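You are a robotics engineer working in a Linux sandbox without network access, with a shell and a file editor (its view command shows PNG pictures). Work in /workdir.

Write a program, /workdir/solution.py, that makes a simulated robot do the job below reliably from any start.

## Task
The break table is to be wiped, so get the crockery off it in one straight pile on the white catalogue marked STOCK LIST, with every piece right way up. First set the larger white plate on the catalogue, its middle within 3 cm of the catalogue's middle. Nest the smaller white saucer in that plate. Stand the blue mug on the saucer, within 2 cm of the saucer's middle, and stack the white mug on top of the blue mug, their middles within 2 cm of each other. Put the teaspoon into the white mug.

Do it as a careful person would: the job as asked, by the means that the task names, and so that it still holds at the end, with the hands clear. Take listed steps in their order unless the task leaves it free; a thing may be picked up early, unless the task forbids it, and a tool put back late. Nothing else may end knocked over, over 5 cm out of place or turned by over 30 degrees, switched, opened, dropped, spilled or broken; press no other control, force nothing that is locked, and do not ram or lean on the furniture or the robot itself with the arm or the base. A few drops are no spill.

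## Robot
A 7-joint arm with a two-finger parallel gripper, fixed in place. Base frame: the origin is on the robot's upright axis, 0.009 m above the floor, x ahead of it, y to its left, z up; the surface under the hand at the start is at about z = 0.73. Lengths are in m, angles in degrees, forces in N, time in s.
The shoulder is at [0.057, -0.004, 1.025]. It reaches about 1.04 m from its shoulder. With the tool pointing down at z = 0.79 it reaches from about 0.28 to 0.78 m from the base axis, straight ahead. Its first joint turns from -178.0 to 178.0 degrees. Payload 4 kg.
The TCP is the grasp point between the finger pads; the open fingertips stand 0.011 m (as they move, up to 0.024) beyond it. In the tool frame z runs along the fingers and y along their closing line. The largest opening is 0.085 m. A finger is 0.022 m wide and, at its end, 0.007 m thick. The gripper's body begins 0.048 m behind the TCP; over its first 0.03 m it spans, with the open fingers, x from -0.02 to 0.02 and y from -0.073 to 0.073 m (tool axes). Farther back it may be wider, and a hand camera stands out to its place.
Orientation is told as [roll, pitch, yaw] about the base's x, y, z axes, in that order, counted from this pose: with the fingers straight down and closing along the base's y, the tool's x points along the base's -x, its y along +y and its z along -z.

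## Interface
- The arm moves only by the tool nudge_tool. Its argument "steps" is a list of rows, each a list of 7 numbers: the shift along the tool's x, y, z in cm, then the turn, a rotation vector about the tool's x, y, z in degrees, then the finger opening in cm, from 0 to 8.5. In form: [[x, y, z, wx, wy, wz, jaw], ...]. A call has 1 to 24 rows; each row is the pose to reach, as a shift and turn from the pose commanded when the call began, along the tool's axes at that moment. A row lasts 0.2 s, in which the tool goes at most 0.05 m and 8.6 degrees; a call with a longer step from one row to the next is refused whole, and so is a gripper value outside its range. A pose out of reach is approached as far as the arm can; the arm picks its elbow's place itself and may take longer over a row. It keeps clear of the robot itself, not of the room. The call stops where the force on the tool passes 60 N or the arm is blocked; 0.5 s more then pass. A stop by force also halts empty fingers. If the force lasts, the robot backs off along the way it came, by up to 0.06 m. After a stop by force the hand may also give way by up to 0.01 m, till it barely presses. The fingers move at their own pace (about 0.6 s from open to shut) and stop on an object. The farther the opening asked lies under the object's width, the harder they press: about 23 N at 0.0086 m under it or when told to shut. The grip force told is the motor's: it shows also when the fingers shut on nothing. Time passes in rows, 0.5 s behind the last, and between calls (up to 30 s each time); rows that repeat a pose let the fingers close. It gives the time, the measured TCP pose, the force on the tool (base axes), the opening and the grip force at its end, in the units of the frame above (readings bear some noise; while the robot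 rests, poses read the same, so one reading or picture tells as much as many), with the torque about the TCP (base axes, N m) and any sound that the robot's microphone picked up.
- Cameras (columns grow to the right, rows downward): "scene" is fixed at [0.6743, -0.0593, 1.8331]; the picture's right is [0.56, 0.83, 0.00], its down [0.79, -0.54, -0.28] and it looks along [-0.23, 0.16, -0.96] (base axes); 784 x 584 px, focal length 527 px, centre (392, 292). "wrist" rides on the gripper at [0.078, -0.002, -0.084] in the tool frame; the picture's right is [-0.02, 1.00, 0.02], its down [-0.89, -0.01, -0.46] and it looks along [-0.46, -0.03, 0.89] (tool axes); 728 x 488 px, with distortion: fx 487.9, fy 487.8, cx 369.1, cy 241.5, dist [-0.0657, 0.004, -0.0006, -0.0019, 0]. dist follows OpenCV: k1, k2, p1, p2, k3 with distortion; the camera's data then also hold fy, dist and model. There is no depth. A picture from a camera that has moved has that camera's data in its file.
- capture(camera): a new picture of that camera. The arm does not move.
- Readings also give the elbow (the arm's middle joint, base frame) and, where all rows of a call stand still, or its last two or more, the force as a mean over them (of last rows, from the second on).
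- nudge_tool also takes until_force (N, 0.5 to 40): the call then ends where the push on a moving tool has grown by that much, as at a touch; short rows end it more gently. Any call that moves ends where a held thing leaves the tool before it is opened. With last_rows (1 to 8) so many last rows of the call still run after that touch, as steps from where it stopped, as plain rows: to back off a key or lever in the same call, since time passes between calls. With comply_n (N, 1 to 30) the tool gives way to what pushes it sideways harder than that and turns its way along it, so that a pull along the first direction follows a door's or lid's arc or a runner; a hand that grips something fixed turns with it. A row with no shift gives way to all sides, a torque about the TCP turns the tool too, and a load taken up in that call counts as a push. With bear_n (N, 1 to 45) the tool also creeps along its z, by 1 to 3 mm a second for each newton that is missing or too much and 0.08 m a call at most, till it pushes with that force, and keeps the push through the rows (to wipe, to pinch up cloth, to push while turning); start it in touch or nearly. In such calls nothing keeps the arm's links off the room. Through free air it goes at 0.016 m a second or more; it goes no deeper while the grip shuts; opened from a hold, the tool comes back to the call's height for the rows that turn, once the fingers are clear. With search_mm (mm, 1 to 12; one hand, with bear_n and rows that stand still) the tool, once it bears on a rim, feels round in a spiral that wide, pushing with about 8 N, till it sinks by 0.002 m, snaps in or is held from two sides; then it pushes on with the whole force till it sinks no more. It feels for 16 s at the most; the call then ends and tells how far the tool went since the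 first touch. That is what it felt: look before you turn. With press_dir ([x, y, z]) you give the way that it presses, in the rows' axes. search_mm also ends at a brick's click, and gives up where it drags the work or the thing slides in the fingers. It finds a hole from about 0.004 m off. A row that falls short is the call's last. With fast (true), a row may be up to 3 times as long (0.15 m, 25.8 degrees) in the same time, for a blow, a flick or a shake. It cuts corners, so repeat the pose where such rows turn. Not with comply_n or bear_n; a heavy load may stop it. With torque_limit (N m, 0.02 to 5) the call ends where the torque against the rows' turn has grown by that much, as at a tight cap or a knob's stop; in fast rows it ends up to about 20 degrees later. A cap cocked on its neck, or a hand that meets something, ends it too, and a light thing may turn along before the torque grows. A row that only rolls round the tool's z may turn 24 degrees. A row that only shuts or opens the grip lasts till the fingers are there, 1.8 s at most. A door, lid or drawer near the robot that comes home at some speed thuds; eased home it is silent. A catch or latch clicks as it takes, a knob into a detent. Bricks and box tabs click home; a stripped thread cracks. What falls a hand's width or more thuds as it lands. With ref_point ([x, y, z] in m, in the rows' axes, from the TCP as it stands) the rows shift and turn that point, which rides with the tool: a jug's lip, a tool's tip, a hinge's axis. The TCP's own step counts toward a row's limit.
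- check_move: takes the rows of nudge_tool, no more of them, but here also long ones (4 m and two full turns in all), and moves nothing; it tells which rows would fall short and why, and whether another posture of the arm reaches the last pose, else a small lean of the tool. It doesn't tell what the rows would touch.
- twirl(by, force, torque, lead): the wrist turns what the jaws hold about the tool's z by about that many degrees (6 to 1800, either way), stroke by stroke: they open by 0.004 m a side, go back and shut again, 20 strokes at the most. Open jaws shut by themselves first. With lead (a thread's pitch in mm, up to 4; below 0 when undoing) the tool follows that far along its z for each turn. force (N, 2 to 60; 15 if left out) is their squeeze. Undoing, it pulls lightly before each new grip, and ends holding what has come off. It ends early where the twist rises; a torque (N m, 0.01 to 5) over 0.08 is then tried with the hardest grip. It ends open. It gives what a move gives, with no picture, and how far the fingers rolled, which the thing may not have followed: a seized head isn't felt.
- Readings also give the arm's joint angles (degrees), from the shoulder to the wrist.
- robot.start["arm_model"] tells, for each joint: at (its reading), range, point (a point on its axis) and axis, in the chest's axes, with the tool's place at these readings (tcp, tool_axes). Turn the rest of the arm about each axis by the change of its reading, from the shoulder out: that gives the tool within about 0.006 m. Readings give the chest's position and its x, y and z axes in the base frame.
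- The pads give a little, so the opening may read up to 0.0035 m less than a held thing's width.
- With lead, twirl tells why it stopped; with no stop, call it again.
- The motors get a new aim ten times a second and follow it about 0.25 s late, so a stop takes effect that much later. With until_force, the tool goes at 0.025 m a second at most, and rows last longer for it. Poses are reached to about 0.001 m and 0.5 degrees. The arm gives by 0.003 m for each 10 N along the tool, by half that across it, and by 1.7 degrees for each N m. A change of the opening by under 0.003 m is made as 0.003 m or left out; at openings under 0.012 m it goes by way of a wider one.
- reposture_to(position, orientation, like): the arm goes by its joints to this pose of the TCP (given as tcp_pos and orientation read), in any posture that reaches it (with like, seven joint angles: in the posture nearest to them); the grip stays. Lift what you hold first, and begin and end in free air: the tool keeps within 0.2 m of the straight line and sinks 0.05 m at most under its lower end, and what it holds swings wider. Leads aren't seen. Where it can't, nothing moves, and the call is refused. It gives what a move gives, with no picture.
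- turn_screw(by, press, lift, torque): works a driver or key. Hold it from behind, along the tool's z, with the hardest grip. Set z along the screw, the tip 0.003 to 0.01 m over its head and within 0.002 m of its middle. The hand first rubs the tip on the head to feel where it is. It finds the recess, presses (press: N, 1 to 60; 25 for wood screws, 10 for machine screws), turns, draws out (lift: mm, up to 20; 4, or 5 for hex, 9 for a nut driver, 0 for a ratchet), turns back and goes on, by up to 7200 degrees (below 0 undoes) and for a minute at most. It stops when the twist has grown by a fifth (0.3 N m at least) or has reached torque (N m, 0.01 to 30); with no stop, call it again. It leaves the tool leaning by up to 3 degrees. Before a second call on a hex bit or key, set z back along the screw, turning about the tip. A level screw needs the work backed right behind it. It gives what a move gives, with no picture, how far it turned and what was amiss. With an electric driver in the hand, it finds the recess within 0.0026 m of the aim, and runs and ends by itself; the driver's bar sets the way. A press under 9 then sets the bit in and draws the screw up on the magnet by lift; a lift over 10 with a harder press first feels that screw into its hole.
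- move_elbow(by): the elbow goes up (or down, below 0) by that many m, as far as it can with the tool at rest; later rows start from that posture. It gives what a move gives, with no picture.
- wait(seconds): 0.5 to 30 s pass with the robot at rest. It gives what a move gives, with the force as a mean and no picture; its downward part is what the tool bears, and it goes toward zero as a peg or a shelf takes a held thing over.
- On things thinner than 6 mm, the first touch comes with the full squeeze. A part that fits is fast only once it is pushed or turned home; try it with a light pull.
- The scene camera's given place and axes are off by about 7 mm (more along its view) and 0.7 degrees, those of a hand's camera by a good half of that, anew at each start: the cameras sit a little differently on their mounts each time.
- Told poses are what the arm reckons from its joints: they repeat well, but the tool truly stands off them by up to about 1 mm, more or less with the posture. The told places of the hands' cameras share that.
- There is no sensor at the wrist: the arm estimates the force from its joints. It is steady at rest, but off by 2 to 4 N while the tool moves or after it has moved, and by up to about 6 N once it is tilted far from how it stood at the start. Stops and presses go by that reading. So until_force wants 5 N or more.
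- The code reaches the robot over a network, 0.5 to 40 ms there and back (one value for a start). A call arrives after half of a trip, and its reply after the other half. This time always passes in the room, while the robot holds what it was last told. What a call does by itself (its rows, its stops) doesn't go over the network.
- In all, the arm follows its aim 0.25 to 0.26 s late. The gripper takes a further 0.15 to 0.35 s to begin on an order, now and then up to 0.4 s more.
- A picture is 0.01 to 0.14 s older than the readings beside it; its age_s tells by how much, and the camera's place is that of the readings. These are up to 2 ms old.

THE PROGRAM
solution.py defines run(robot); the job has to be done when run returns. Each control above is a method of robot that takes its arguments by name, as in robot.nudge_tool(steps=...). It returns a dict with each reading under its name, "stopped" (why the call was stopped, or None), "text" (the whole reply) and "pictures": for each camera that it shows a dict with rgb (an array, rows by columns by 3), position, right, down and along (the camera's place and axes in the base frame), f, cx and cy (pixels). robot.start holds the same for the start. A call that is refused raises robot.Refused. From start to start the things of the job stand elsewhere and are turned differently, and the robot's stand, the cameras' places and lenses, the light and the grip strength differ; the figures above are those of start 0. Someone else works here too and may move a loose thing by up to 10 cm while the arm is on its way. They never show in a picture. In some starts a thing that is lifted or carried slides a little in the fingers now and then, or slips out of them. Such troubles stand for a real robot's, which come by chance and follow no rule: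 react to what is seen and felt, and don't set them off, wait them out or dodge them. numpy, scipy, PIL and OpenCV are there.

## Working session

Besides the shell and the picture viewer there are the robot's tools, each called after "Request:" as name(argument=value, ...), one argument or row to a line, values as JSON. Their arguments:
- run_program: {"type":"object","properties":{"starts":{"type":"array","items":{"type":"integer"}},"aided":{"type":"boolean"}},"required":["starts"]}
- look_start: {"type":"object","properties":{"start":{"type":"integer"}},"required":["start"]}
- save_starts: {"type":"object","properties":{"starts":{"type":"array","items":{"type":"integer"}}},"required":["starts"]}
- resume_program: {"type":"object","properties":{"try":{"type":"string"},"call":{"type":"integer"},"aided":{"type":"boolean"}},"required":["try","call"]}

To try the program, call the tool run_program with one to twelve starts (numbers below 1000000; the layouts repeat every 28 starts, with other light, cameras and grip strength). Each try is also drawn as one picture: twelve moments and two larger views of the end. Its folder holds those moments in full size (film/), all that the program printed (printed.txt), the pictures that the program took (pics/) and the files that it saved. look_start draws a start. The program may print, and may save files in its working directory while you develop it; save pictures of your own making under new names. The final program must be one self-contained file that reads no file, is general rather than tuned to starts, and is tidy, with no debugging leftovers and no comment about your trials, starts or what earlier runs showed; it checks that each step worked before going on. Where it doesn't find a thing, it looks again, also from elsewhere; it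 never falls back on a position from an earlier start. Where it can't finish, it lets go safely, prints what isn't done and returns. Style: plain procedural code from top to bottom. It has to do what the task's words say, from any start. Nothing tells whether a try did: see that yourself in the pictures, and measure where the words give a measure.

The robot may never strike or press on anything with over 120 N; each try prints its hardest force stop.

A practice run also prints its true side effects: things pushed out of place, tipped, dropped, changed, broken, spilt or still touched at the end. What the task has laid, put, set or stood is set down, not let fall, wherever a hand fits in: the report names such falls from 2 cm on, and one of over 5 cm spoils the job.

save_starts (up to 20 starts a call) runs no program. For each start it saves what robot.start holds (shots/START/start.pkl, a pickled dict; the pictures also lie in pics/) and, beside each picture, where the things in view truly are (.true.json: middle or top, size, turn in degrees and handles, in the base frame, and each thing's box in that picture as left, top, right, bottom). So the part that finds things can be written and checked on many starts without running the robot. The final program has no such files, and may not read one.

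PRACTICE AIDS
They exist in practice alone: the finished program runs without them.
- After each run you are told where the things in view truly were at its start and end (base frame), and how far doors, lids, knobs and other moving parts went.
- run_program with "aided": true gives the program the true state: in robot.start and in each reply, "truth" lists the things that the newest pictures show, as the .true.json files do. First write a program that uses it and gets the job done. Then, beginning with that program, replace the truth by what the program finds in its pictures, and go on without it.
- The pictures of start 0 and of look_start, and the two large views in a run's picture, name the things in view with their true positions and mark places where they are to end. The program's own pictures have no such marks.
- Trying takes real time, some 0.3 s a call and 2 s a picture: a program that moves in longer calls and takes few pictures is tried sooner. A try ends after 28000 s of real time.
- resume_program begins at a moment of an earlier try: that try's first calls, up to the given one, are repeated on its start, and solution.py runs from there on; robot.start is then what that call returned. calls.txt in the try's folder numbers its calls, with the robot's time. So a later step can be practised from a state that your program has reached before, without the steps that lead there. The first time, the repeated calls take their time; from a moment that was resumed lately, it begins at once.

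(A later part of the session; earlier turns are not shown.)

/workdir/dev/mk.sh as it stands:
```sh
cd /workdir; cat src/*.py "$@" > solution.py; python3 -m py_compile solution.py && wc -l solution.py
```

```bash
cd /workdir && cp -r src src_v6 && sh dev/mk.sh && wc -l solution.py && awk 'length>120' solution.py && sed -n 1,330p solution.py
```

```text
1700 solution.py
1700 solution.py
"""Pile plate, saucer, blue mug and white mug on the STOCK LIST catalogue, and put the teaspoon into the white mug.

The wrist camera sweeps the table, then measures each thing from close by. Dishes are pinched by the brim, mugs by
the wall and the spoon by its handle. Each is lowered until it rests, and is looked at again before the next step.
"""
from collections import Counter
from itertools import product

import cv2
import numpy as np
from scipy.spatial.transform import Rotation

UP = np.array([0.0, 0.0, 1.0])
TOOL_DOWN = np.diag([-1.0, 1.0, -1.0])
ROUND = np.arange(0.0, 360.0, 15.0)
WIDE_OPEN = 0.085
WRIST_TO_TCP = 0.31
TCP_TO_TIP = 0.0235

# What is known about the robot, and about the things on the table.
arm = {}
world = {}


class Trouble(Exception):
    """A step did not work as it should."""


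# ---------------------------------------------------------------- geometry

def unit(v):
    v = np.asarray(v, float)
    return v / np.maximum(np.linalg.norm(v, axis=-1, keepdims=True), 1e-12)


def heading(degrees):
    """Level unit vector with the given azimuth."""
    a = np.radians(degrees)
    return np.stack([np.cos(a), np.sin(a), np.zeros_like(a)], -1)


def azimuth(v):
    return float(np.degrees(np.arctan2(v[1], v[0])))


def wrap(degrees):
    return (degrees + 180.0) % 360.0 - 180.0


def turn(axis, degrees):
    return Rotation.from_rotvec(unit(axis) * np.radians(degrees)).as_matrix()


def turn_between(a, b):
    """Rotation vector, in degrees and in a's axes, that takes axes a to axes b."""
    return np.degrees(Rotation.from_matrix(a.T @ b).as_rotvec())


def level_gap(a, b):
    return float(np.hypot(a[0] - b[0], a[1] - b[1]))


def apart(things, distance):
    """The things, but for those that lie within a distance of an earlier one."""
    kept = []
    for thing in things:
        if all(np.linalg.norm(thing["centre"] - other["centre"]) > distance for other in kept):
            kept.append(thing)
    return kept


def hand_axes(towards, lean, roll=0.0):
    """Tool axes with the fingers leaning from straight down towards an azimuth; camera on top at roll 0."""
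    return turn(UP, towards) @ turn([0, 1, 0], -lean) @ np.diag([1.0, -1.0, -1.0]) @ turn(UP, roll)


def between(a, b, share):
    """The pose that lies a share of the way from pose a to pose b."""
    spin = Rotation.from_rotvec(np.radians(turn_between(a[1], b[1])) * share).as_matrix()
    return a[0] + (b[0] - a[0]) * share, a[1] @ spin


# ---------------------------------------------------------------- arm model

def learn_arm(robot):
    start = robot.start
    model = start["arm_model"]
    chest, axes = np.array(start["chest position"]), np.array(start["chest axes"])
    arm.update(robot=robot, reading=start, jaw=WIDE_OPEN,
               points=np.array(model["point"]) @ axes + chest, axes=unit(model["axis"]) @ axes,
               zero=np.radians(model["at"]), limits=np.radians(model["range"]),
               tcp=np.array(model["tcp"]) @ axes + chest, tool=(np.array(model["tool_axes"]) @ axes).T)
    arm["shoulder"] = arm["points"][1]


def tool_pose():
    reading = arm["reading"]
    axes = Rotation.from_euler("xyz", reading["orientation"], degrees=True).as_matrix() @ TOOL_DOWN
    return np.array(reading["tcp_pos"], float), axes


def joints_now():
    return np.radians(arm["reading"]["joint angles"])


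def bearing(point):
    """Azimuth of a point as seen from the shoulder."""
    return azimuth(point - arm["shoulder"])


def forward(joints):
    """Tool place, tool axes, joint points and joint axes for a batch of postures."""
    spin, shift = np.tile(np.eye(3), (len(joints), 1, 1)), np.zeros((len(joints), 3))
    points, axes = [], []
    for point, axis, change in zip(arm["points"], arm["axes"], (joints - arm["zero"]).T):
        points.append(spin @ point + shift)
        axes.append(spin @ axis)
        spin = spin @ Rotation.from_rotvec(change[:, None] * axis).as_matrix()
        shift = points[-1] - spin @ point
    return spin @ arm["tcp"] + shift, spin @ arm["tool"], np.stack(points, 1), np.stack(axes, 1)


def inverse(places, tools, joints, rounds):
    """Postures near the given ones that reach a batch of poses, and which of them do."""
    for _ in range(rounds):
        place, tool, points, axes = forward(joints)
        twist = Rotation.from_matrix(tools @ tool.transpose(0, 2, 1)).as_rotvec()
        error = np.hstack([places - place, 0.3 * twist])
        jacobian = np.concatenate([np.cross(axes, place[:, None] - points), 0.3 * axes], 2)
        normal = jacobian.transpose(0, 2, 1) @ jacobian + 2e-4 * np.eye(6)
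        step = (jacobian @ np.linalg.solve(normal, error[..., None]))[..., 0]
        step /= np.maximum(1.0, np.abs(step).max(1, keepdims=True) / 0.45)
        joints = np.clip(joints + step, *arm["limits"].T)
    return joints, np.linalg.norm(error, axis=1) < 0.002


def hand_balls(jaw):
    """Balls (x, y, z, radius in tool axes) that cover the hand behind its fingertips."""
    side = jaw / 2
    balls = [(0.08, 0, -0.10, 0.036), (0.045, 0, -0.125, 0.03), (0, 0, -0.10, 0.042)]
    balls += [(0, 0, z, 0.048) for z in (-0.15, -0.20, -0.25, -0.31)]
    for sign in (-1, 1):
        balls += [(0, sign * (side + 0.008), -0.025, 0.014), (0, sign * (side * 0.5 + 0.028), -0.065, 0.024)]
    return np.array(balls)


def block(centre, radius, top, along=0.0, half=(0.0, 0.0)):
    """An obstacle that reaches up to a top: a rectangle, lying along an azimuth, widened by a radius."""
    return [centre[0], centre[1], radius, top, along, *half]


def gaps(points, blocks):
    """Distance from each point to the nearest block."""
    x, y, radius, top, along, length, width = np.transpose(blocks)
    offset = (points[..., :1] - x + 1j * (points[..., 1:2] - y)) * np.exp(-1j * np.radians(along))
    aside = np.hypot(np.maximum(np.abs(offset.real) - length, 0), np.maximum(np.abs(offset.imag) - width, 0)) - radius
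    above = points[..., 2:] - top
    return (np.hypot(np.maximum(aside, 0), np.maximum(above, 0)) + np.minimum(np.maximum(aside, above), 0)).min(-1)


def hand_gap(places, tools, blocks, jaw):
    """Least distance from the hand to the blocks, for a batch of poses."""
    balls = hand_balls(jaw)
    return (gaps(places[..., None, :] + balls[:, :3] @ np.swapaxes(tools, -1, -2), blocks) - balls[:, 3]).min(-1)


def clearance(joints, blocks, jaw):
    """Least distance from hand and forearm to the blocks, for a batch of postures."""
    place, tool, points, _ = forward(joints)
    share = np.linspace(0, 0.8, 5)[:, None]
    forearm = points[:, 3:4] * (1 - share) + points[:, 5:6] * share
    return np.minimum(hand_gap(place, tool, blocks, jaw), gaps(forearm, blocks).min(1) - 0.06)


def strain(joints):
    """How awkward postures are: near a joint's end, stretched out, or with the elbow swung aside."""
    room = np.degrees(np.minimum(joints - arm["limits"][:, 0], arm["limits"][:, 1] - joints))
    wanted = np.array([50, 30, 50, 18, 40, 20, 35])
    cost = 4 * (np.maximum(0, 1 - room / wanted) ** 2).sum(1)
    cost += 4 * np.maximum(0, 1 - np.degrees(joints[:, 3]) / 50) ** 2
    cost += 0.6 * np.maximum(0, 1 - np.abs(np.degrees(joints[:, 5])) / 20) ** 2
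    points = forward(joints)[2] - arm["shoulder"]
    swing = (unit(np.cross(points[:, 5], UP)) * points[:, 3]).sum(1)
    return cost + (swing / 0.25) ** 2


def follow(joints, places, tools, blocks, jaw):
    """Lead postures along routes in thought: the cost of each route, and its last posture."""
    joints, cost, worst = joints.copy(), np.zeros(len(joints)), np.zeros(len(joints))
    for k in range(places.shape[1]):
        live = np.flatnonzero(np.isfinite(cost))
        if not len(live):
            break
        after, reached = inverse(places[live, k], tools[live, k], joints[live], 7)
        gap = clearance(after, blocks, jaw)
        worst[live] = np.maximum(worst[live], strain(after) + 2 * np.maximum(0, 1 - gap / 0.025) ** 2)
        cost[live] += np.where(reached & (gap > 0), 0.3 * np.abs(after - joints[live]).max(1) ** 2, np.inf)
        joints[live] = after
    return cost + worst, joints


def has_room(pose, blocks, jaw):
    """Whether a pose is within the arm's length, and the hand clear of the blocks there."""
    wrist = pose[0] - WRIST_TO_TCP * pose[1][:, 2]
    return np.linalg.norm(wrist - arm["shoulder"]) < 0.73 and hand_gap(*pose, blocks, jaw) > 0


def filled_in(route, count):
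    """A route with so many more poses, put in where its legs are longest."""
    legs = list(zip(route, route[1:]))
    lengths = np.array([np.linalg.norm(b[0] - a[0]) + np.linalg.norm(turn_between(a[1], b[1])) / 300 for a, b in legs])
    parts = np.ones(len(legs), int)
    for _ in range(count):
        parts[np.argmax(lengths / parts)] += 1
    return route[:1] + [between(a, b, (k + 1) / n) for (a, b), n in zip(legs, parts) for k in range(n)]


def best_route(routes, penalties, blocks, jaw):
    """Index and first posture of the handiest of some equally long lists of poses; setbacks vary the choice."""
    setbacks = world["setbacks"]
    penalties = penalties + np.clip(setbacks - 1, 0, 2) * np.random.default_rng(setbacks).random(len(routes))
    hopeful, places, tools = [], [], []
    for k in np.argsort(penalties):
        if len(hopeful) < 100 and all(has_room(pose, blocks, jaw) for pose in routes[k]):
            poses = filled_in(routes[k], 2 * len(routes[k]) - 2)
            hopeful.append(k)
            places.append([pose[0] for pose in poses])
            tools.append([pose[1] for pose in poses])
    if not hopeful:
        raise Trouble("no room for the hand")
    wrists = np.radians([[0, 50, 0], [0, -50, 0], [80, 50, -80], [-80, 50, 80], [80, -50, -80], [-80, -50, 80],
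                         [0, 60, 140], [0, 60, -140]])
    owner, places, tools = (np.repeat(values, len(wrists), 0) for values in (hopeful, places, tools))
    reach = places[:, 0] - WRIST_TO_TCP * tools[:, 0, :, 2] - arm["shoulder"]
    joints = np.zeros((len(owner), 7))
    joints[:, 0] = np.arctan2(reach[:, 1], reach[:, 0])
    joints[:, 1], joints[:, 3] = np.radians(30), np.radians(95)
    joints[:, 4:] = np.tile(wrists, (len(hopeful), 1))
    joints, reached = inverse(places[:, 0], tools[:, 0], joints, 20)
    cost = np.full(len(owner), np.inf)
    cost[reached] = follow(joints[reached], places[reached], tools[reached], blocks, jaw)[0]
    cost += penalties[owner] + 0.05 * np.abs(joints - joints_now()).max(1)
    best = int(np.argmin(cost))
    if not np.isfinite(cost[best]):
        raise Trouble("no free way for the arm")
    return int(owner[best]), joints[best]


# ---------------------------------------------------------------- moving

def send(poses, jaws=None, **options):
    """Run poses as rows; returns why the arm stopped early, or None."""
    jaws = [arm["jaw"]] * len(poses) if jaws is None else jaws
    for k in range(0, len(poses), 24):
        place, axes = tool_pose()
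        rows = [[float(v) for v in (*(axes.T @ (p - place) * 100), *turn_between(axes, a), jaw * 100)]
                for (p, a), jaw in zip(poses[k:k + 24], jaws[k:k + 24])]
        arm["reading"] = arm["robot"].nudge_tool(steps=rows, **options)
        arm["jaw"] = rows[-1][6] / 100
        if arm["reading"]["stopped"]:
            return arm["reading"]["stopped"]
    return None


def glide(route, stride=0.04, swing=7.0, **options):
    """Go through the poses of a route, with a soft start and end."""
    route = [tool_pose()] + list(route)
    lengths = [max(np.linalg.norm(b[0] - a[0]) / stride, np.linalg.norm(turn_between(a[1], b[1])) / swing, 1e-6)
               for a, b in zip(route, route[1:])]
    marks = np.r_[0, np.cumsum(lengths)]
    calls = int(np.ceil(marks[-1] / 21))
    count = int(np.ceil(marks[-1] / calls)) + 3
    pace = np.tile(np.minimum(4, np.minimum(np.arange(count) + 1, count - np.arange(count))), calls)
    poses = []
    for at in np.interp(np.cumsum(pace) / pace.sum() * marks[-1], marks, np.arange(len(marks))):
        leg = min(int(at), len(lengths) - 1)
        poses.append(between(route[leg], route[leg + 1], at - leg))
    return send(poses, **options)


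def creep(shift, stride=0.001, force=5.0):
    """Shift the tool slowly until it touches something; tells whether it did."""
    place, axes = tool_pose()
    count = max(1, int(np.ceil(np.linalg.norm(shift) / stride)))
    return bool(send([(place + shift * (k + 1) / count, axes) for k in range(count)], until_force=force))


def set_jaw(opening):
    send([tool_pose()] * 3, [opening] * 3)


def reposture(pose, posture):
    """Swing the arm by its joints to a pose in free air, or to one close by; tells whether it went."""
    angles = Rotation.from_matrix(pose[1] @ TOOL_DOWN).as_euler("xyz", degrees=True)
    for shift in ([0, 0, 0], [3, 0, 0], [0, 0, -2.5], [0, 3, 0], [0, -3, 0], [6, 0, -2], [-3, 0, 0]):
        place = pose[0] + turn(UP, bearing(pose[0])) @ shift / 100
        try:
            arm["reading"] = arm["robot"].reposture_to(position=place.tolist(), orientation=angles.tolist(),
                                                       like=np.degrees(posture).tolist())
        except arm["robot"].Refused:
            continue
        return not arm["reading"]["stopped"]
    return False


def way_is_free(route, blocks, posture=None):
    """Whether the arm can glide along a route from where it is, ending near the given posture."""
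    route, poses = [tool_pose()] + route, []
    for a, b in zip(route, route[1:]):
        count = 1 + int(max(np.linalg.norm(b[0] - a[0]) / 0.04, np.linalg.norm(turn_between(a[1], b[1])) / 12))
        poses += [between(a, b, (k + 1) / count) for k in range(count)]
    places, tools = np.array([[pose[0] for pose in poses]]), np.array([[pose[1] for pose in poses]])
    tips = places[0, :-1] + TCP_TO_TIP * tools[0, :-1, :, 2]
    if (gaps(tips, blocks) < 0.012 + arm["jaw"] / 2).any():
        return False
    cost, last = follow(joints_now()[None], places, tools, blocks, arm["jaw"])
    if posture is None:
        return cost[0] < 5
    allowed = 2.5 + strain(np.array([joints_now(), posture])).max()
    return cost[0] < allowed and np.abs(last[0] - posture).max() < np.radians(35)


def aloft(pose, height=None):
    """A pose above the given one, well within reach: at that height, or else higher than all on the table."""
    place = np.r_[pose[0][:2], max(pose[0][2], height or world["table"] + 0.39)]
    reach = place - WRIST_TO_TCP * pose[1][:, 2] - arm["shoulder"]
    out = np.hypot(reach[0], reach[1])
    place[:2] += reach[:2] / out * (np.clip(out, 0.3, np.sqrt(max(0.67 ** 2 - reach[2] ** 2, 0.1))) - out)
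    return place, pose[1]
```

```bash
cd /workdir; ls runs/035_start41 runs/035_start41/film; tail -40 runs/035_start41/printed.txt | cut -c1-200
```

```text
runs/035_start41:
calls.txt
film
film.png
log.txt
p.pkl
pics
printed.txt
right41.pkl
right45.pkl
right49.pkl
right53.pkl
right57.pkl
solution.py

runs/035_start41/film:
00_0s.png
01_26s.png
02_75s.png
03_102s.png
04_126s.png
05_161s.png
06_190s.png
07_232s.png
08_273s.png
09_342s.png
10_411s.png
11_483s.png
met something on their way to the blue mug|R lay|blue mug: the fingers met something on their way to the blue mug|R lay|blue mug: the fingers met something on their way to the blue mug|R lay|blue mug:
```

```bash
cd /workdir && sed -n 330,800p solution.py
```

```text
def travel(pose, posture, blocks):
    """Bring the tool to a pose through free air: straight if possible, else over the top."""
    for route in ([pose], [aloft(tool_pose()), aloft(pose), pose]):
        if way_is_free(route, blocks, posture):
            glide(route, 0.045, 8.0)
            if has_reached(pose) and np.abs(joints_now() - posture).max() < np.radians(50):
                return
            break
    if glide([aloft(tool_pose())], 0.045):
        raise Trouble("the arm could not rise")
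    high = aloft(pose)
    for share in np.linspace(0.2, 1, 5):
        place, axes = between(pose, high, share)
        posture = inverse(place[None], axes[None], posture[None], 8)[0][0]
    if not reposture(high, posture):
        for towards in (bearing(tool_pose()[0]), bearing(high[0])):
            middle = np.r_[(arm["shoulder"] + 0.45 * heading(towards))[:2], world["table"] + 0.42]
            reposture((middle, hand_axes(towards, 15)), np.radians([towards, 5, 0, 85, 0, 75, 0]))
        if not reposture(high, posture):
            raise Trouble("the arm found no way round")
    stopped = glide([pose])
    if stopped or not has_reached(pose):
        raise Trouble(f"the arm did not get where it should ({stopped})")


def has_reached(pose):
    place, axes = tool_pose()
    return np.linalg.norm(place - pose[0]) < 0.008 and np.linalg.norm(turn_between(axes, pose[1])) < 3


# ---------------------------------------------------------------- cameras

CAMERAS = ("wrist", "scene")
# How far the cameras may sit off their told place (m) and axes (rad).
MOUNT_DOUBT = np.repeat([0.004, 0.007, 0.008, 0.012], 3)


def forget_measures():
    """Start afresh on how the cameras sit and how large the pieces are."""
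    arm["mounts"], arm["mount spread"], world["sizes"] = np.zeros(12), np.diag(MOUNT_DOUBT), {}


def camera_pose(view, mounts=None):
    """Place and axes (right, down, along) of a view's camera, corrected for how it sits on its mount."""
    error = (arm["mounts"] if mounts is None else mounts).reshape(2, 6)[CAMERAS.index(view["camera"])]
    return view["position"] + view["axes"] @ error[:3], view["axes"] @ cv2.Rodrigues(error[3:])[0]


def project(view, points, mounts=None):
    place, axes = camera_pose(view, mounts)
    local = (points - place) @ axes
    depth = np.maximum(local[..., 2], 0.005)
    x, y = local[..., 0] / depth, local[..., 1] / depth
    k1, k2, p1, p2, k3 = view.get("dist", np.zeros(5))
    r2 = np.minimum(x * x + y * y, 1.6)
    gain = 1 + r2 * (k1 + r2 * (k2 + r2 * k3)) + 2 * p1 * np.clip(y, -1, 1) + 2 * p2 * np.clip(x, -1, 1)
    return np.stack([view["cx"] + view["f"] * (x * gain + p2 * r2),
                     view["cy"] + view.get("fy", view["f"]) * (y * gain + p1 * r2)], -1)


def pixels_per_metre(view, point):
    return view["f"] / max((point - view["position"]) @ view["along"], 0.03)


def sample(image, pixels):
    """Values of an image at pixel places; zero outside it."""
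    flat = pixels.reshape(-1, pixels.shape[-2], 2).astype(np.float32)
    return cv2.remap(image, flat, None, cv2.INTER_LINEAR).reshape(pixels.shape[:-1] + image.shape[2:])


def robot_free_mask(view):
    """1 where the picture is not covered by the robot itself."""
    free = np.ones(view["rgb"].shape[:2], np.float32)
    cv2.rectangle(free, (0, 0), (free.shape[1] - 1, free.shape[0] - 1), 0, 6)
    place, axes = tool_pose()
    side = arm["reading"]["opening"] / 2
    tip = TCP_TO_TIP - 0.012 * (2 * side / WIDE_OPEN) ** 2
    finger = [(0.013, side - 0.001, tip + 0.003), (0.013, side + 0.012, tip + 0.003),
              (0.013, side - 0.001, -0.04), (0.013, side + 0.024, -0.04)]
    links = [(0.021, side, tip - 0.036), (0.021, side + 0.034, tip - 0.042), (0.021, 0, -0.06), (0.021, 0.08, -0.06)]
    for part in (finger, links):
        for sign in (-1, 1):
            corners = np.array([(edge * x, sign * y, z) for x, y, z in part for edge in (-1, 1)])
            cv2.fillConvexPoly(free, cv2.convexHull(project(view, place + corners @ axes.T).astype(np.int32)), 0)
    if view["camera"] == "scene":
        joints = forward(joints_now()[None])[2][0]
        balls = [(place + axes @ ball[:3], ball[3]) for ball in hand_balls(2 * side)]
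        balls += [(a + (b - a) * share, 0.056) for a, b in zip(joints, joints[1:6]) for share in np.linspace(0, 1, 8)]
        for centre, radius in balls:
            column, row = project(view, centre)
            cv2.circle(free, (int(column), int(row)), int(radius * pixels_per_metre(view, centre)), 0, -1)
    return free


def take_view(camera):
    """A new picture, with what the searches need of it."""
    view = dict(arm["robot"].capture(camera=camera)["pictures"][camera], camera=camera, slopes={})
    view["axes"] = Rotation.from_matrix(np.column_stack([view["right"], view["down"], view["along"]])).as_matrix()
    colour = cv2.GaussianBlur(view["rgb"].astype(np.float32), (0, 0), 0.9) + 25
    view["light"] = np.log(colour[..., :2].mean(2))
    tint = np.log(colour[..., [0, 2]] / colour[..., [1, 0]])
    tint -= np.median(tint[view["light"] >= np.percentile(view["light"], 60)], axis=0)
    view["red"], view["blue"] = tint[..., 0].copy(), tint[..., 1].copy()
    view["grey"] = ((view["red"] < 0.4) & (view["blue"] < 0.22)).astype(np.float32)
    view["free"] = robot_free_mask(view)
    view["grain"] = max(0.004, float(np.percentile(np.linalg.norm(gradient(view["light"]), axis=2), 35)))
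    return view


# ---------------------------------------------------------------- image measures

def gradient(image):
    return np.dstack([cv2.Sobel(image, cv2.CV_32F, 1, 0), cv2.Sobel(image, cv2.CV_32F, 0, 1)]) / 8


def edge_field(image, faint):
    """Gradient vectors, of length near 1 on any edge well above the faint level."""
    slope = gradient(image)
    return slope / np.sqrt((slope ** 2).sum(2, keepdims=True) + np.float32(faint ** 2))


def edge_agreement(view, points, outward, blur, channel="light"):
    """Per outline point: how clearly the picture brightens outwards there (-1 to 1), and whether it shows."""
    if (channel, blur) not in view["slopes"]:
        smooth = cv2.GaussianBlur(view[channel], (0, 0), blur)
        view["slopes"][channel, blur] = edge_field(smooth, 3 * view["grain"] / (0.5 + blur))
    pixels = project(view, points)
    along = np.gradient(pixels, axis=-2)
    normal = unit(along[..., ::-1] * [1, -1])
    normal *= np.sign((normal * (project(view, points + 0.001 * outward) - pixels)).sum(-1, keepdims=True))
    slope = sample(view["slopes"][channel, blur], pixels)
    return (slope * normal).sum(-1) ** 3 / ((slope ** 2).sum(-1) + 1e-6), sample(view["free"], pixels)


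def plane_pixels(view, origin, axes, half, step):
    """Where a view shows the points of a square grid in the x-y plane of the axes."""
    ticks = np.arange(-half, half + 1) * step
    return project(view, origin + ticks[None, :, None] * axes[:, 0] + ticks[:, None, None] * axes[:, 1])


def plane_view(view, image, origin, axes, half, step):
    """An image resampled on such a grid, and where that is seen."""
    pixels = plane_pixels(view, origin, axes, half, step)
    return sample(image, pixels), sample(view["free"], pixels) > 0.99


def shrunk(view, image, point, step):
    """An image smoothed for being resampled in steps of that size near a point."""
    blur = 0.45 * step * pixels_per_metre(view, point)
    return cv2.GaussianBlur(image, (0, 0), blur) if blur > 0.8 else image


def plane_edges(view, origin, axes, half, step):
    """The edge field of a view, resampled on a square in the x-y plane of the axes."""
    flat, seen = plane_view(view, shrunk(view, view["light"], origin, step), origin, axes, half, step)
    return edge_field(flat, 3.5 * view["grain"]) * cv2.erode(seen.astype(np.float32), None)[..., None]


def line_field(view, blur):
    """How densely, and in which direction, thin edges run through a picture: their normals at twice the angle."""
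    slope = (gradient(view["light"]) * (20 / view["grain"])).astype(np.int16)
    crests = cv2.Canny(slope[..., 0].copy(), slope[..., 1].copy(), 30, 50, L2gradient=True) > 0
    x, y = np.moveaxis(edge_field(view["light"], 3 * view["grain"]) * crests[..., None], 2, 0)
    return cv2.GaussianBlur(np.dstack([x * x - y * y, 2 * x * y]), (0, 0), blur) * np.float32(2.5 * blur)


def plane_lines(view, lines, origin, axes, half, step):
    """A line field, resampled on a square in the x-y plane of the axes."""
    pixels = plane_pixels(view, origin, axes, half, step)
    field = sample(lines, pixels) @ [1, 1j] * (sample(view["free"], pixels) > 0.99)
    along_y, along_x = ((change * np.sqrt(field).conj()).real for change in np.gradient(pixels @ [1, 1j]))
    field = np.tanh(np.abs(field) / 1.5) * np.exp(2j * np.arctan2(along_y, along_x))
    return np.dstack([field.real, field.imag]).astype(np.float32)


def polish(score, start, spread, rounds=12, count=160):
    """Parameters near the start that maximise a score, by narrowing random trials."""
    random = np.random.default_rng(0)
    best, root = np.array(start, float), np.diag(spread)
    for _ in range(rounds):
        trials = np.vstack([best, best + random.standard_normal((count, len(best))) @ root.T])
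        leaders = trials[np.argsort(-score(trials))[:count // 8]]
        scatter = (leaders - best).T @ (leaders - best) / len(leaders)
        root = np.linalg.cholesky(0.75 * scatter + 0.15 * root @ root.T)
        best = leaders[:3].mean(0)
    return best


# ---------------------------------------------------------------- rims of the crockery

# Usual proportions; the true size of each piece is measured. "edges" tells at which distances from the
# rim's line the picture brightens (+) or darkens (-) outwards, "seat" how far under the rim the next piece stands.
CROCKERY = {
    "plate": dict(radius=0.1002, height=0.020, seat=0.014, edges=[(0.0, -1.0)]),
    "saucer": dict(radius=0.0752, height=0.020, seat=0.014, edges=[(0.0, -1.0)]),
    "blue mug": dict(radius=0.0374, height=0.095, seat=0.003, edges=[(-0.0014, 0.4), (0.0014, -0.6)]),
    "white mug": dict(radius=0.0382, height=0.095, seat=0.003, edges=[(-0.002, 0.7), (0.002, -0.3)]),
}
# The dark line round the floor inside a mug.
MUG_FLOOR = dict(radius=0.0315, depth=0.081, edges=[(-0.0009, -0.7), (0.0009, 0.7)])


def is_mug(name):
    return name.endswith("mug")


def size_of(piece):
    return piece["radius"] / CROCKERY[piece["name"]]["radius"]


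def height_of(piece):
    return CROCKERY[piece["name"]]["height"] * size_of(piece)


def foot_of(piece):
    return piece["centre"] - piece["axes"][:, 2] * height_of(piece)


def middle_of(piece):
    return (piece["centre"] + foot_of(piece)) / 2


def tilt_of(thing):
    return float(np.degrees(np.arccos(np.clip(thing["axes"][2, 2], -1, 1))))


def new_piece(name, centre, axes, radius):
    """A piece of crockery: the middle of its rim, and axes with z out of its mouth and x towards any handle."""
    return dict(name=name, centre=centre, axes=axes, radius=radius, oval=np.zeros(2))


def rim_points(piece, degrees, floor=False):
    """Points round the rim of a piece, or round its floor."""
    radius, depth = (MUG_FLOOR["radius"], MUG_FLOOR["depth"]) if floor else (CROCKERY[piece["name"]]["radius"], 0.0)
    points = heading(degrees) * radius * (1 + heading(2 * degrees)[:, :2] @ piece["oval"])[:, None] - depth * UP
    return piece["centre"] + size_of(piece) * points @ piece["axes"].T


def seen_through_mouth(view, mug, points):
    """Whether the camera can look at these points inside a mug."""
    eye, points = ((place - mug["centre"]) @ mug["axes"] for place in (view["position"], points))
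    crossing = eye + (points - eye) * eye[2] / np.maximum(eye[2] - points[..., 2:], 1e-6)
    return np.linalg.norm(crossing, axis=-1) < 0.88 * mug["radius"]


def ring_template(cells):
    """What the line field looks like round a circle that is that many cells in radius."""
    ticks = np.arange(-int(cells) - 1, int(cells) + 2)
    offset = ticks + 1j * ticks[:, None]
    ring = np.maximum(0, 1 - np.abs(np.abs(offset) - cells)) * np.exp(2j * np.angle(offset))
    return (np.dstack([ring.real, ring.imag]) / np.abs(ring).sum()).astype(np.float32)


def rim_candidates(view, name, radius, around, span, heights, attitudes):
    """Likely rims within a span of a place, between two heights, for the given axes; the best first."""
    step = radius / 20
    half = int((span + 1.2 * radius) / step)
    lines = line_field(view, max(0.8, 0.5 * step * pixels_per_metre(view, around)))
    eye = camera_pose(view)[0]
    nearer = (eye[2] - around[2]) / np.maximum(eye[2] - np.array(heights), 0.05)
    sizes = np.arange(radius / step * nearer[0], min(radius / step * nearer[1], 0.85 * half) + 0.5, 0.7)
    templates = [ring_template(cells) for cells in sizes]
    found = []
    for axes in attitudes:
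        if unit(eye - around) @ axes[:, 2] < 0.35:
            continue
        field = plane_lines(view, lines, around, axes, half, step)
        for cells, template in zip(sizes, templates):
            match = cv2.matchTemplate(field, template, cv2.TM_CCORR)
            for _ in range(2):
                _, score, _, spot = cv2.minMaxLoc(match)
                cv2.circle(match, spot, int(cells / 2), 0, -1)
                middle = around + axes[:, :2] @ (np.array(spot) + len(template) // 2 - half) * step
                centre = eye + (middle - eye) * radius / (cells * step)
                if score > 0.13 and heights[0] - 0.015 < centre[2] < heights[1] + 0.015:
                    found.append((score, new_piece(name, centre, axes, radius)))
    distinct = []
    for _, piece in sorted(found, key=lambda entry: -entry[0])[:300]:
        if all(np.linalg.norm(piece["centre"] - other["centre"]) > radius / 4
               or piece["axes"][:, 2] @ other["axes"][:, 2] < 0.85 for other in distinct):
            distinct.append(piece)
    return distinct[:6]


def rim_edges(view, piece, floor, mounts, nudge, reach):
    """Where a picture shows a rim or floor within some pixels of its expected line, and how much of it is in view."""
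    degrees = np.arange(0.0, 360.0, 3.0)
    points = rim_points(piece, degrees, floor) + nudge
    pixels = project(view, points, mounts)
    along = unit(np.roll(pixels, -1, 0) - np.roll(pixels, 1, 0))
    normal = along[:, ::-1] * [1, -1]
    normal *= np.sign((normal * (pixels - project(view, points.mean(0), mounts))).sum(1, keepdims=True))
    zoom = view["f"] / np.maximum((points - view["position"]) @ view["along"], 0.03)
    offsets = np.arange(-reach, reach + 0.1, 0.25)
    response = np.zeros((len(degrees), len(offsets)))
    for shift, weight in (MUG_FLOOR if floor else CROCKERY[piece["name"]])["edges"]:
        line = pixels[:, None] + (offsets + shift * zoom[:, None])[..., None] * normal[:, None]
        width = np.maximum(0.8, (0.0008 if floor else 0.0004) * zoom)[:, None, None] * normal[:, None]
        rise = np.mean([sample(view["light"], line + aside * along[:, None] + width)
                        - sample(view["light"], line + aside * along[:, None] - width)
                        for aside in (-3, -1.5, 0, 1.5, 3)], 0)
        response += weight * np.arcsinh(rise / (3 * view["grain"]))
    response *= sample(view["free"], pixels[:, None] + offsets[:, None] * normal[:, None]) > 0.99
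    best = np.argmax(response * (1 - 0.4 * (offsets / reach) ** 2), 1)
    shown = (sample(view["free"], pixels) > 0.99) & (not floor or seen_through_mouth(view, piece, points))
    good = shown & (response[np.arange(len(best)), best] > 0.5)
    return (degrees[good], (pixels + offsets[best, None] * normal)[good], normal[good]), int(shown.sum())


def fit_rim(views, start, shift=0.05, tilt=2.0, size=0.004, pivot=None, reach=10.0, floor=False):
    """Fit a rim, and with it the cameras' mounts, to the edges in some views; for a mug also its floor, if asked.

    shift (m), tilt (degrees, about the pivot) and size (a share) tell how far off the start may be.
    The result's "support" is, per view and line, the share of the visible line that lies on an edge.
    """
    pivot = start["centre"] if pivot is None else pivot
    lines = [(k, on_floor) for on_floor in (False, True)[:1 + floor] for k in range(len(views))]
    slack = [0.7 + 0.0003 * pixels_per_metre(views[k], start["centre"]) for k, _ in lines]

    def unpack(x):
        spin = cv2.Rodrigues(x[3:6] * np.radians(tilt))[0]
        piece = dict(start, centre=pivot + spin @ (start["centre"] - pivot) + x[:3] * shift, axes=spin @ start["axes"],
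                     radius=start["radius"] * (1 + x[6] * size), oval=start["oval"] + x[7:9] * 0.003)
        return piece, arm["mounts"] + arm["mount spread"] @ x[9:21], x[21:].reshape(-1, 3) * 0.0005

    def edges_near(x, width):
        piece, mounts, nudges = unpack(x)
        return [rim_edges(views[k], piece, on_floor, mounts, nudges[k], width * px)
                for (k, on_floor), px in zip(lines, slack)]

    def misses(x):
        piece, mounts, nudges = unpack(x)
        return [((project(views[k], rim_points(piece, degrees, on_floor) + nudges[k], mounts) - pixels) * normal).sum(1)
                / px for (k, on_floor), px, ((degrees, pixels, normal), _) in zip(lines, slack, edges)]

    x = np.zeros(21 + 3 * len(views))
    for width in np.geomspace(reach, 2.5, 7):
        edges = edges_near(x, width)
        miss = np.concatenate(misses(x))
        jacobian = np.column_stack([(np.concatenate(misses(x + 1e-3 * e)) - miss) / 1e-3 for e in np.eye(len(x))])
        change = np.zeros(len(x))
        for scale in (0.6, 0.4, 0.25, 0.25):
            weighted = jacobian.T / (1 + ((miss + jacobian @ change) / (scale * width)) ** 2) ** 2
            knowledge = weighted @ jacobian + np.eye(len(x))
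            change = -np.linalg.solve(knowledge, weighted @ miss + x)
        x += change
    piece, piece["mounts"], _ = unpack(x)
    piece["mount spread"] = arm["mount spread"] @ np.linalg.cholesky(np.linalg.inv(knowledge)[9:21, 9:21])
    edges = edges_near(x, 3.5)
    piece["support"] = np.array([(np.abs(miss) < 1).sum() / max(edge[1], 40) for miss, edge in zip(misses(x), edges)])
    piece["surprise"] = float(np.linalg.norm(x[9:]))
    return piece


def colour_fits(view, piece):
    """Whether the picture has the piece's colour along its rim."""
    degrees = np.arange(0.0, 360.0, 6.0)
    shares, limit = ((1.05, 1.08, 1.11), 0.14) if is_mug(piece["name"]) else ((0.9,), 0.25)
    pixels = np.array([project(view, rim_points(dict(piece, radius=piece["radius"] * s), degrees)) for s in shares])
    shown = sample(view["free"], pixels).min(0) > 0.99
    if shown.sum() < 12:
        return False
    blue = np.percentile(sample(view["blue"], pixels).max(0)[shown], 65) > limit
    red = np.median(sample(view["red"], pixels)[:, shown]) > 0.25
    return not red and blue == (piece["name"] == "blue mug")


def find_rims(view, name, radius, around, span, heights, attitudes=(np.eye(3),), tilt=3.0):
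    """The rims of that kind that one view shows, the clearest first."""
    fits = [fit_rim([view], piece, tilt=tilt, reach=6.0)
            for piece in rim_candidates(view, name, radius, around, span, heights, attitudes)]
    fits = [piece for piece in fits if piece["support"][0] > 0.55 and colour_fits(view, piece)
            and heights[0] - 0.015 < piece["centre"][2] < heights[1] + 0.015]
    return sorted(fits, key=lambda piece: -piece["support"][0])


def find_handle(views, mug):
    """The mug's axes, turned so that x points to its handle."""
    degrees = np.arange(0.0, 360.0, 2.0)
    out = heading(degrees) @ mug["axes"].T
    across = np.cross(mug["axes"][:, 2], out)[:, None]
    reach = np.linspace(0.044, 0.072, 15) * size_of(mug)
    depth = np.interp(reach, [0.04, 0.055, 0.066, 0.074], [0.019, 0.018, 0.024, 0.038])
    spine = mug["centre"] + out[:, None] * reach[:, None] - depth[:, None] * mug["axes"][:, 2]
    score = np.zeros(len(degrees))
    for view in views:
        if mug["name"] == "blue mug":
            score += np.clip(sample(view["blue"], project(view, spine)), 0, 0.4).mean(1)
        sides = []
        for sign in (-1, 1):
            rises = [edge_agreement(view, spine + sign * half * across, sign * across, 1.2)
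                     for half in (0.005, 0.006, 0.007)]
            sides.append(np.max([(np.abs(rise) * shown).mean(1) for rise, shown in rises], 0))
        score += np.minimum(*sides) + 0.3 * np.maximum(*sides)
    return mug["axes"] @ turn(UP, degrees[np.argmax(score)])


def fit_held(views, expected):
    """Fit a piece in the hand, which may have slid or swung between the pads; None if it doesn't show."""
    place, axes = tool_pose()
    pivot, random, fits = place + 0.012 * axes[:, 2], np.random.default_rng(0), []
    shows_floor = is_mug(expected["name"]) and axes[:, 2] @ expected["axes"][:, 2] < -0.55
    for doubt in np.minimum(np.arange(24) / 6, 1.3):
        spin = Rotation.from_rotvec(axes @ random.normal(0, [0.04, 0.16, 0.04]) * doubt).as_matrix()
        slide = axes @ random.normal([0, 0, 0.002], [0.004, 0.001, 0.004]) * doubt
        start = dict(expected, centre=pivot + slide + spin @ (expected["centre"] - pivot), axes=spin @ expected["axes"])
        fits.append(fit_rim(views, start, 0.005, 8.0, 0.002, pivot, 14.0, shows_floor))
        if len(fits) > 2 and any(fit["support"][0] > 0.88 and fit["support"][-1] > 0.55 for fit in fits):
            break
    best = max(fits, key=lambda piece: piece["support"][0] + 0.3 * piece["support"][-1])
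    return best if best["support"][0] > 0.65 else None


# ---------------------------------------------------------------- a mug that lies on its side

MUG_BODY_RADIUS = 0.0388


def is_lying(thing):
    return is_mug(thing["name"]) and tilt_of(thing) > 65


def lying_mug(name, middle, towards):
    """The lying mug with that middle, its mouth towards an azimuth."""
    size = world["sizes"].get(name, 1.0)
    return new_piece(name, middle + heading(towards) * size * CROCKERY[name]["height"] / 2,
                     turn(UP, towards) @ turn([0, 1, 0], 90), size * CROCKERY[name]["radius"])


def body_match(view, name, middles, azimuths, blur):
    """How clearly (0 to 1) a view shows both sides and both ends of mugs that lie with these middles and azimuths."""
    size = world["sizes"].get(name, 1.0)
    radius, half, stroke = size * MUG_BODY_RADIUS, size * 0.0475, np.linspace(-0.85, 0.85, 12)[:, None]
    sights, ways = (camera_pose(view)[0] - middles)[:, None], heading(azimuths)[..., None, :]
    fronts = sights - (sights * ways).sum(2, keepdims=True) * ways
    limb = np.arccos(np.minimum(1, radius / np.linalg.norm(fronts, axis=2, keepdims=True)))
    scores = []
    for sign in (-1, 1):
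        for angles, lengths in ((sign * limb, half * stroke), (limb * stroke, sign * half)):
            spokes = unit(np.cos(angles) * fronts + np.sin(angles) * np.cross(ways, fronts))
            rise, shown = edge_agreement(view, middles[:, None] + lengths * ways + radius * spokes,
                                         spokes if np.ndim(lengths) else sign * ways, blur,
                                         "blue" if name == "blue mug" else "light")
            scores.append(np.where(shown > 0.99, np.maximum(-rise, 0), 0.3).mean(1))
    return np.sqrt(scores).mean(0) ** 2


def fit_body(view, start):
    """Fit a lying mug, at its height, to a view; "support" tells how clearly it shows."""
    name, middle, towards = start["name"], middle_of(start), azimuth(start["axes"][:, 2])

    def match(trials):
        return body_match(view, name, middle + trials * [1, 1, 0], towards + trials[:, 2], blur)

    best = np.zeros(3)
    for blur in (3.0, 1.0):
        best = polish(match, best, np.array([0.002, 0.002, 2.0]) * blur, 6)
    return dict(lying_mug(name, middle + best * [1, 1, 0], towards + best[2]), support=match(best[None]))


def find_bodies(view, name, around, span):
    """The lying mugs of that kind that one view shows within a span of a place, on the table or on the pile."""
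    ticks = np.arange(-span, span, 0.008)
    middles = np.array([(around[0] + x, around[1] + y, world["table"] + MUG_BODY_RADIUS) for x in ticks for y in ticks])
    pile = world["things"]["saucer"]["centre"]
    middles[np.linalg.norm(middles[:, :2] - pile[:2], axis=1) < 0.1, 2] = pile[2] + MUG_BODY_RADIUS - 0.008
    middles = middles[sample(view["free"], project(view, middles)) > 0.99]
    blur, found = max(1.0, round(0.003 * pixels_per_metre(view, around))), []
    for first, towards in product(range(0, len(middles), 300), np.arange(0.0, 180.0, 12.0)):
```

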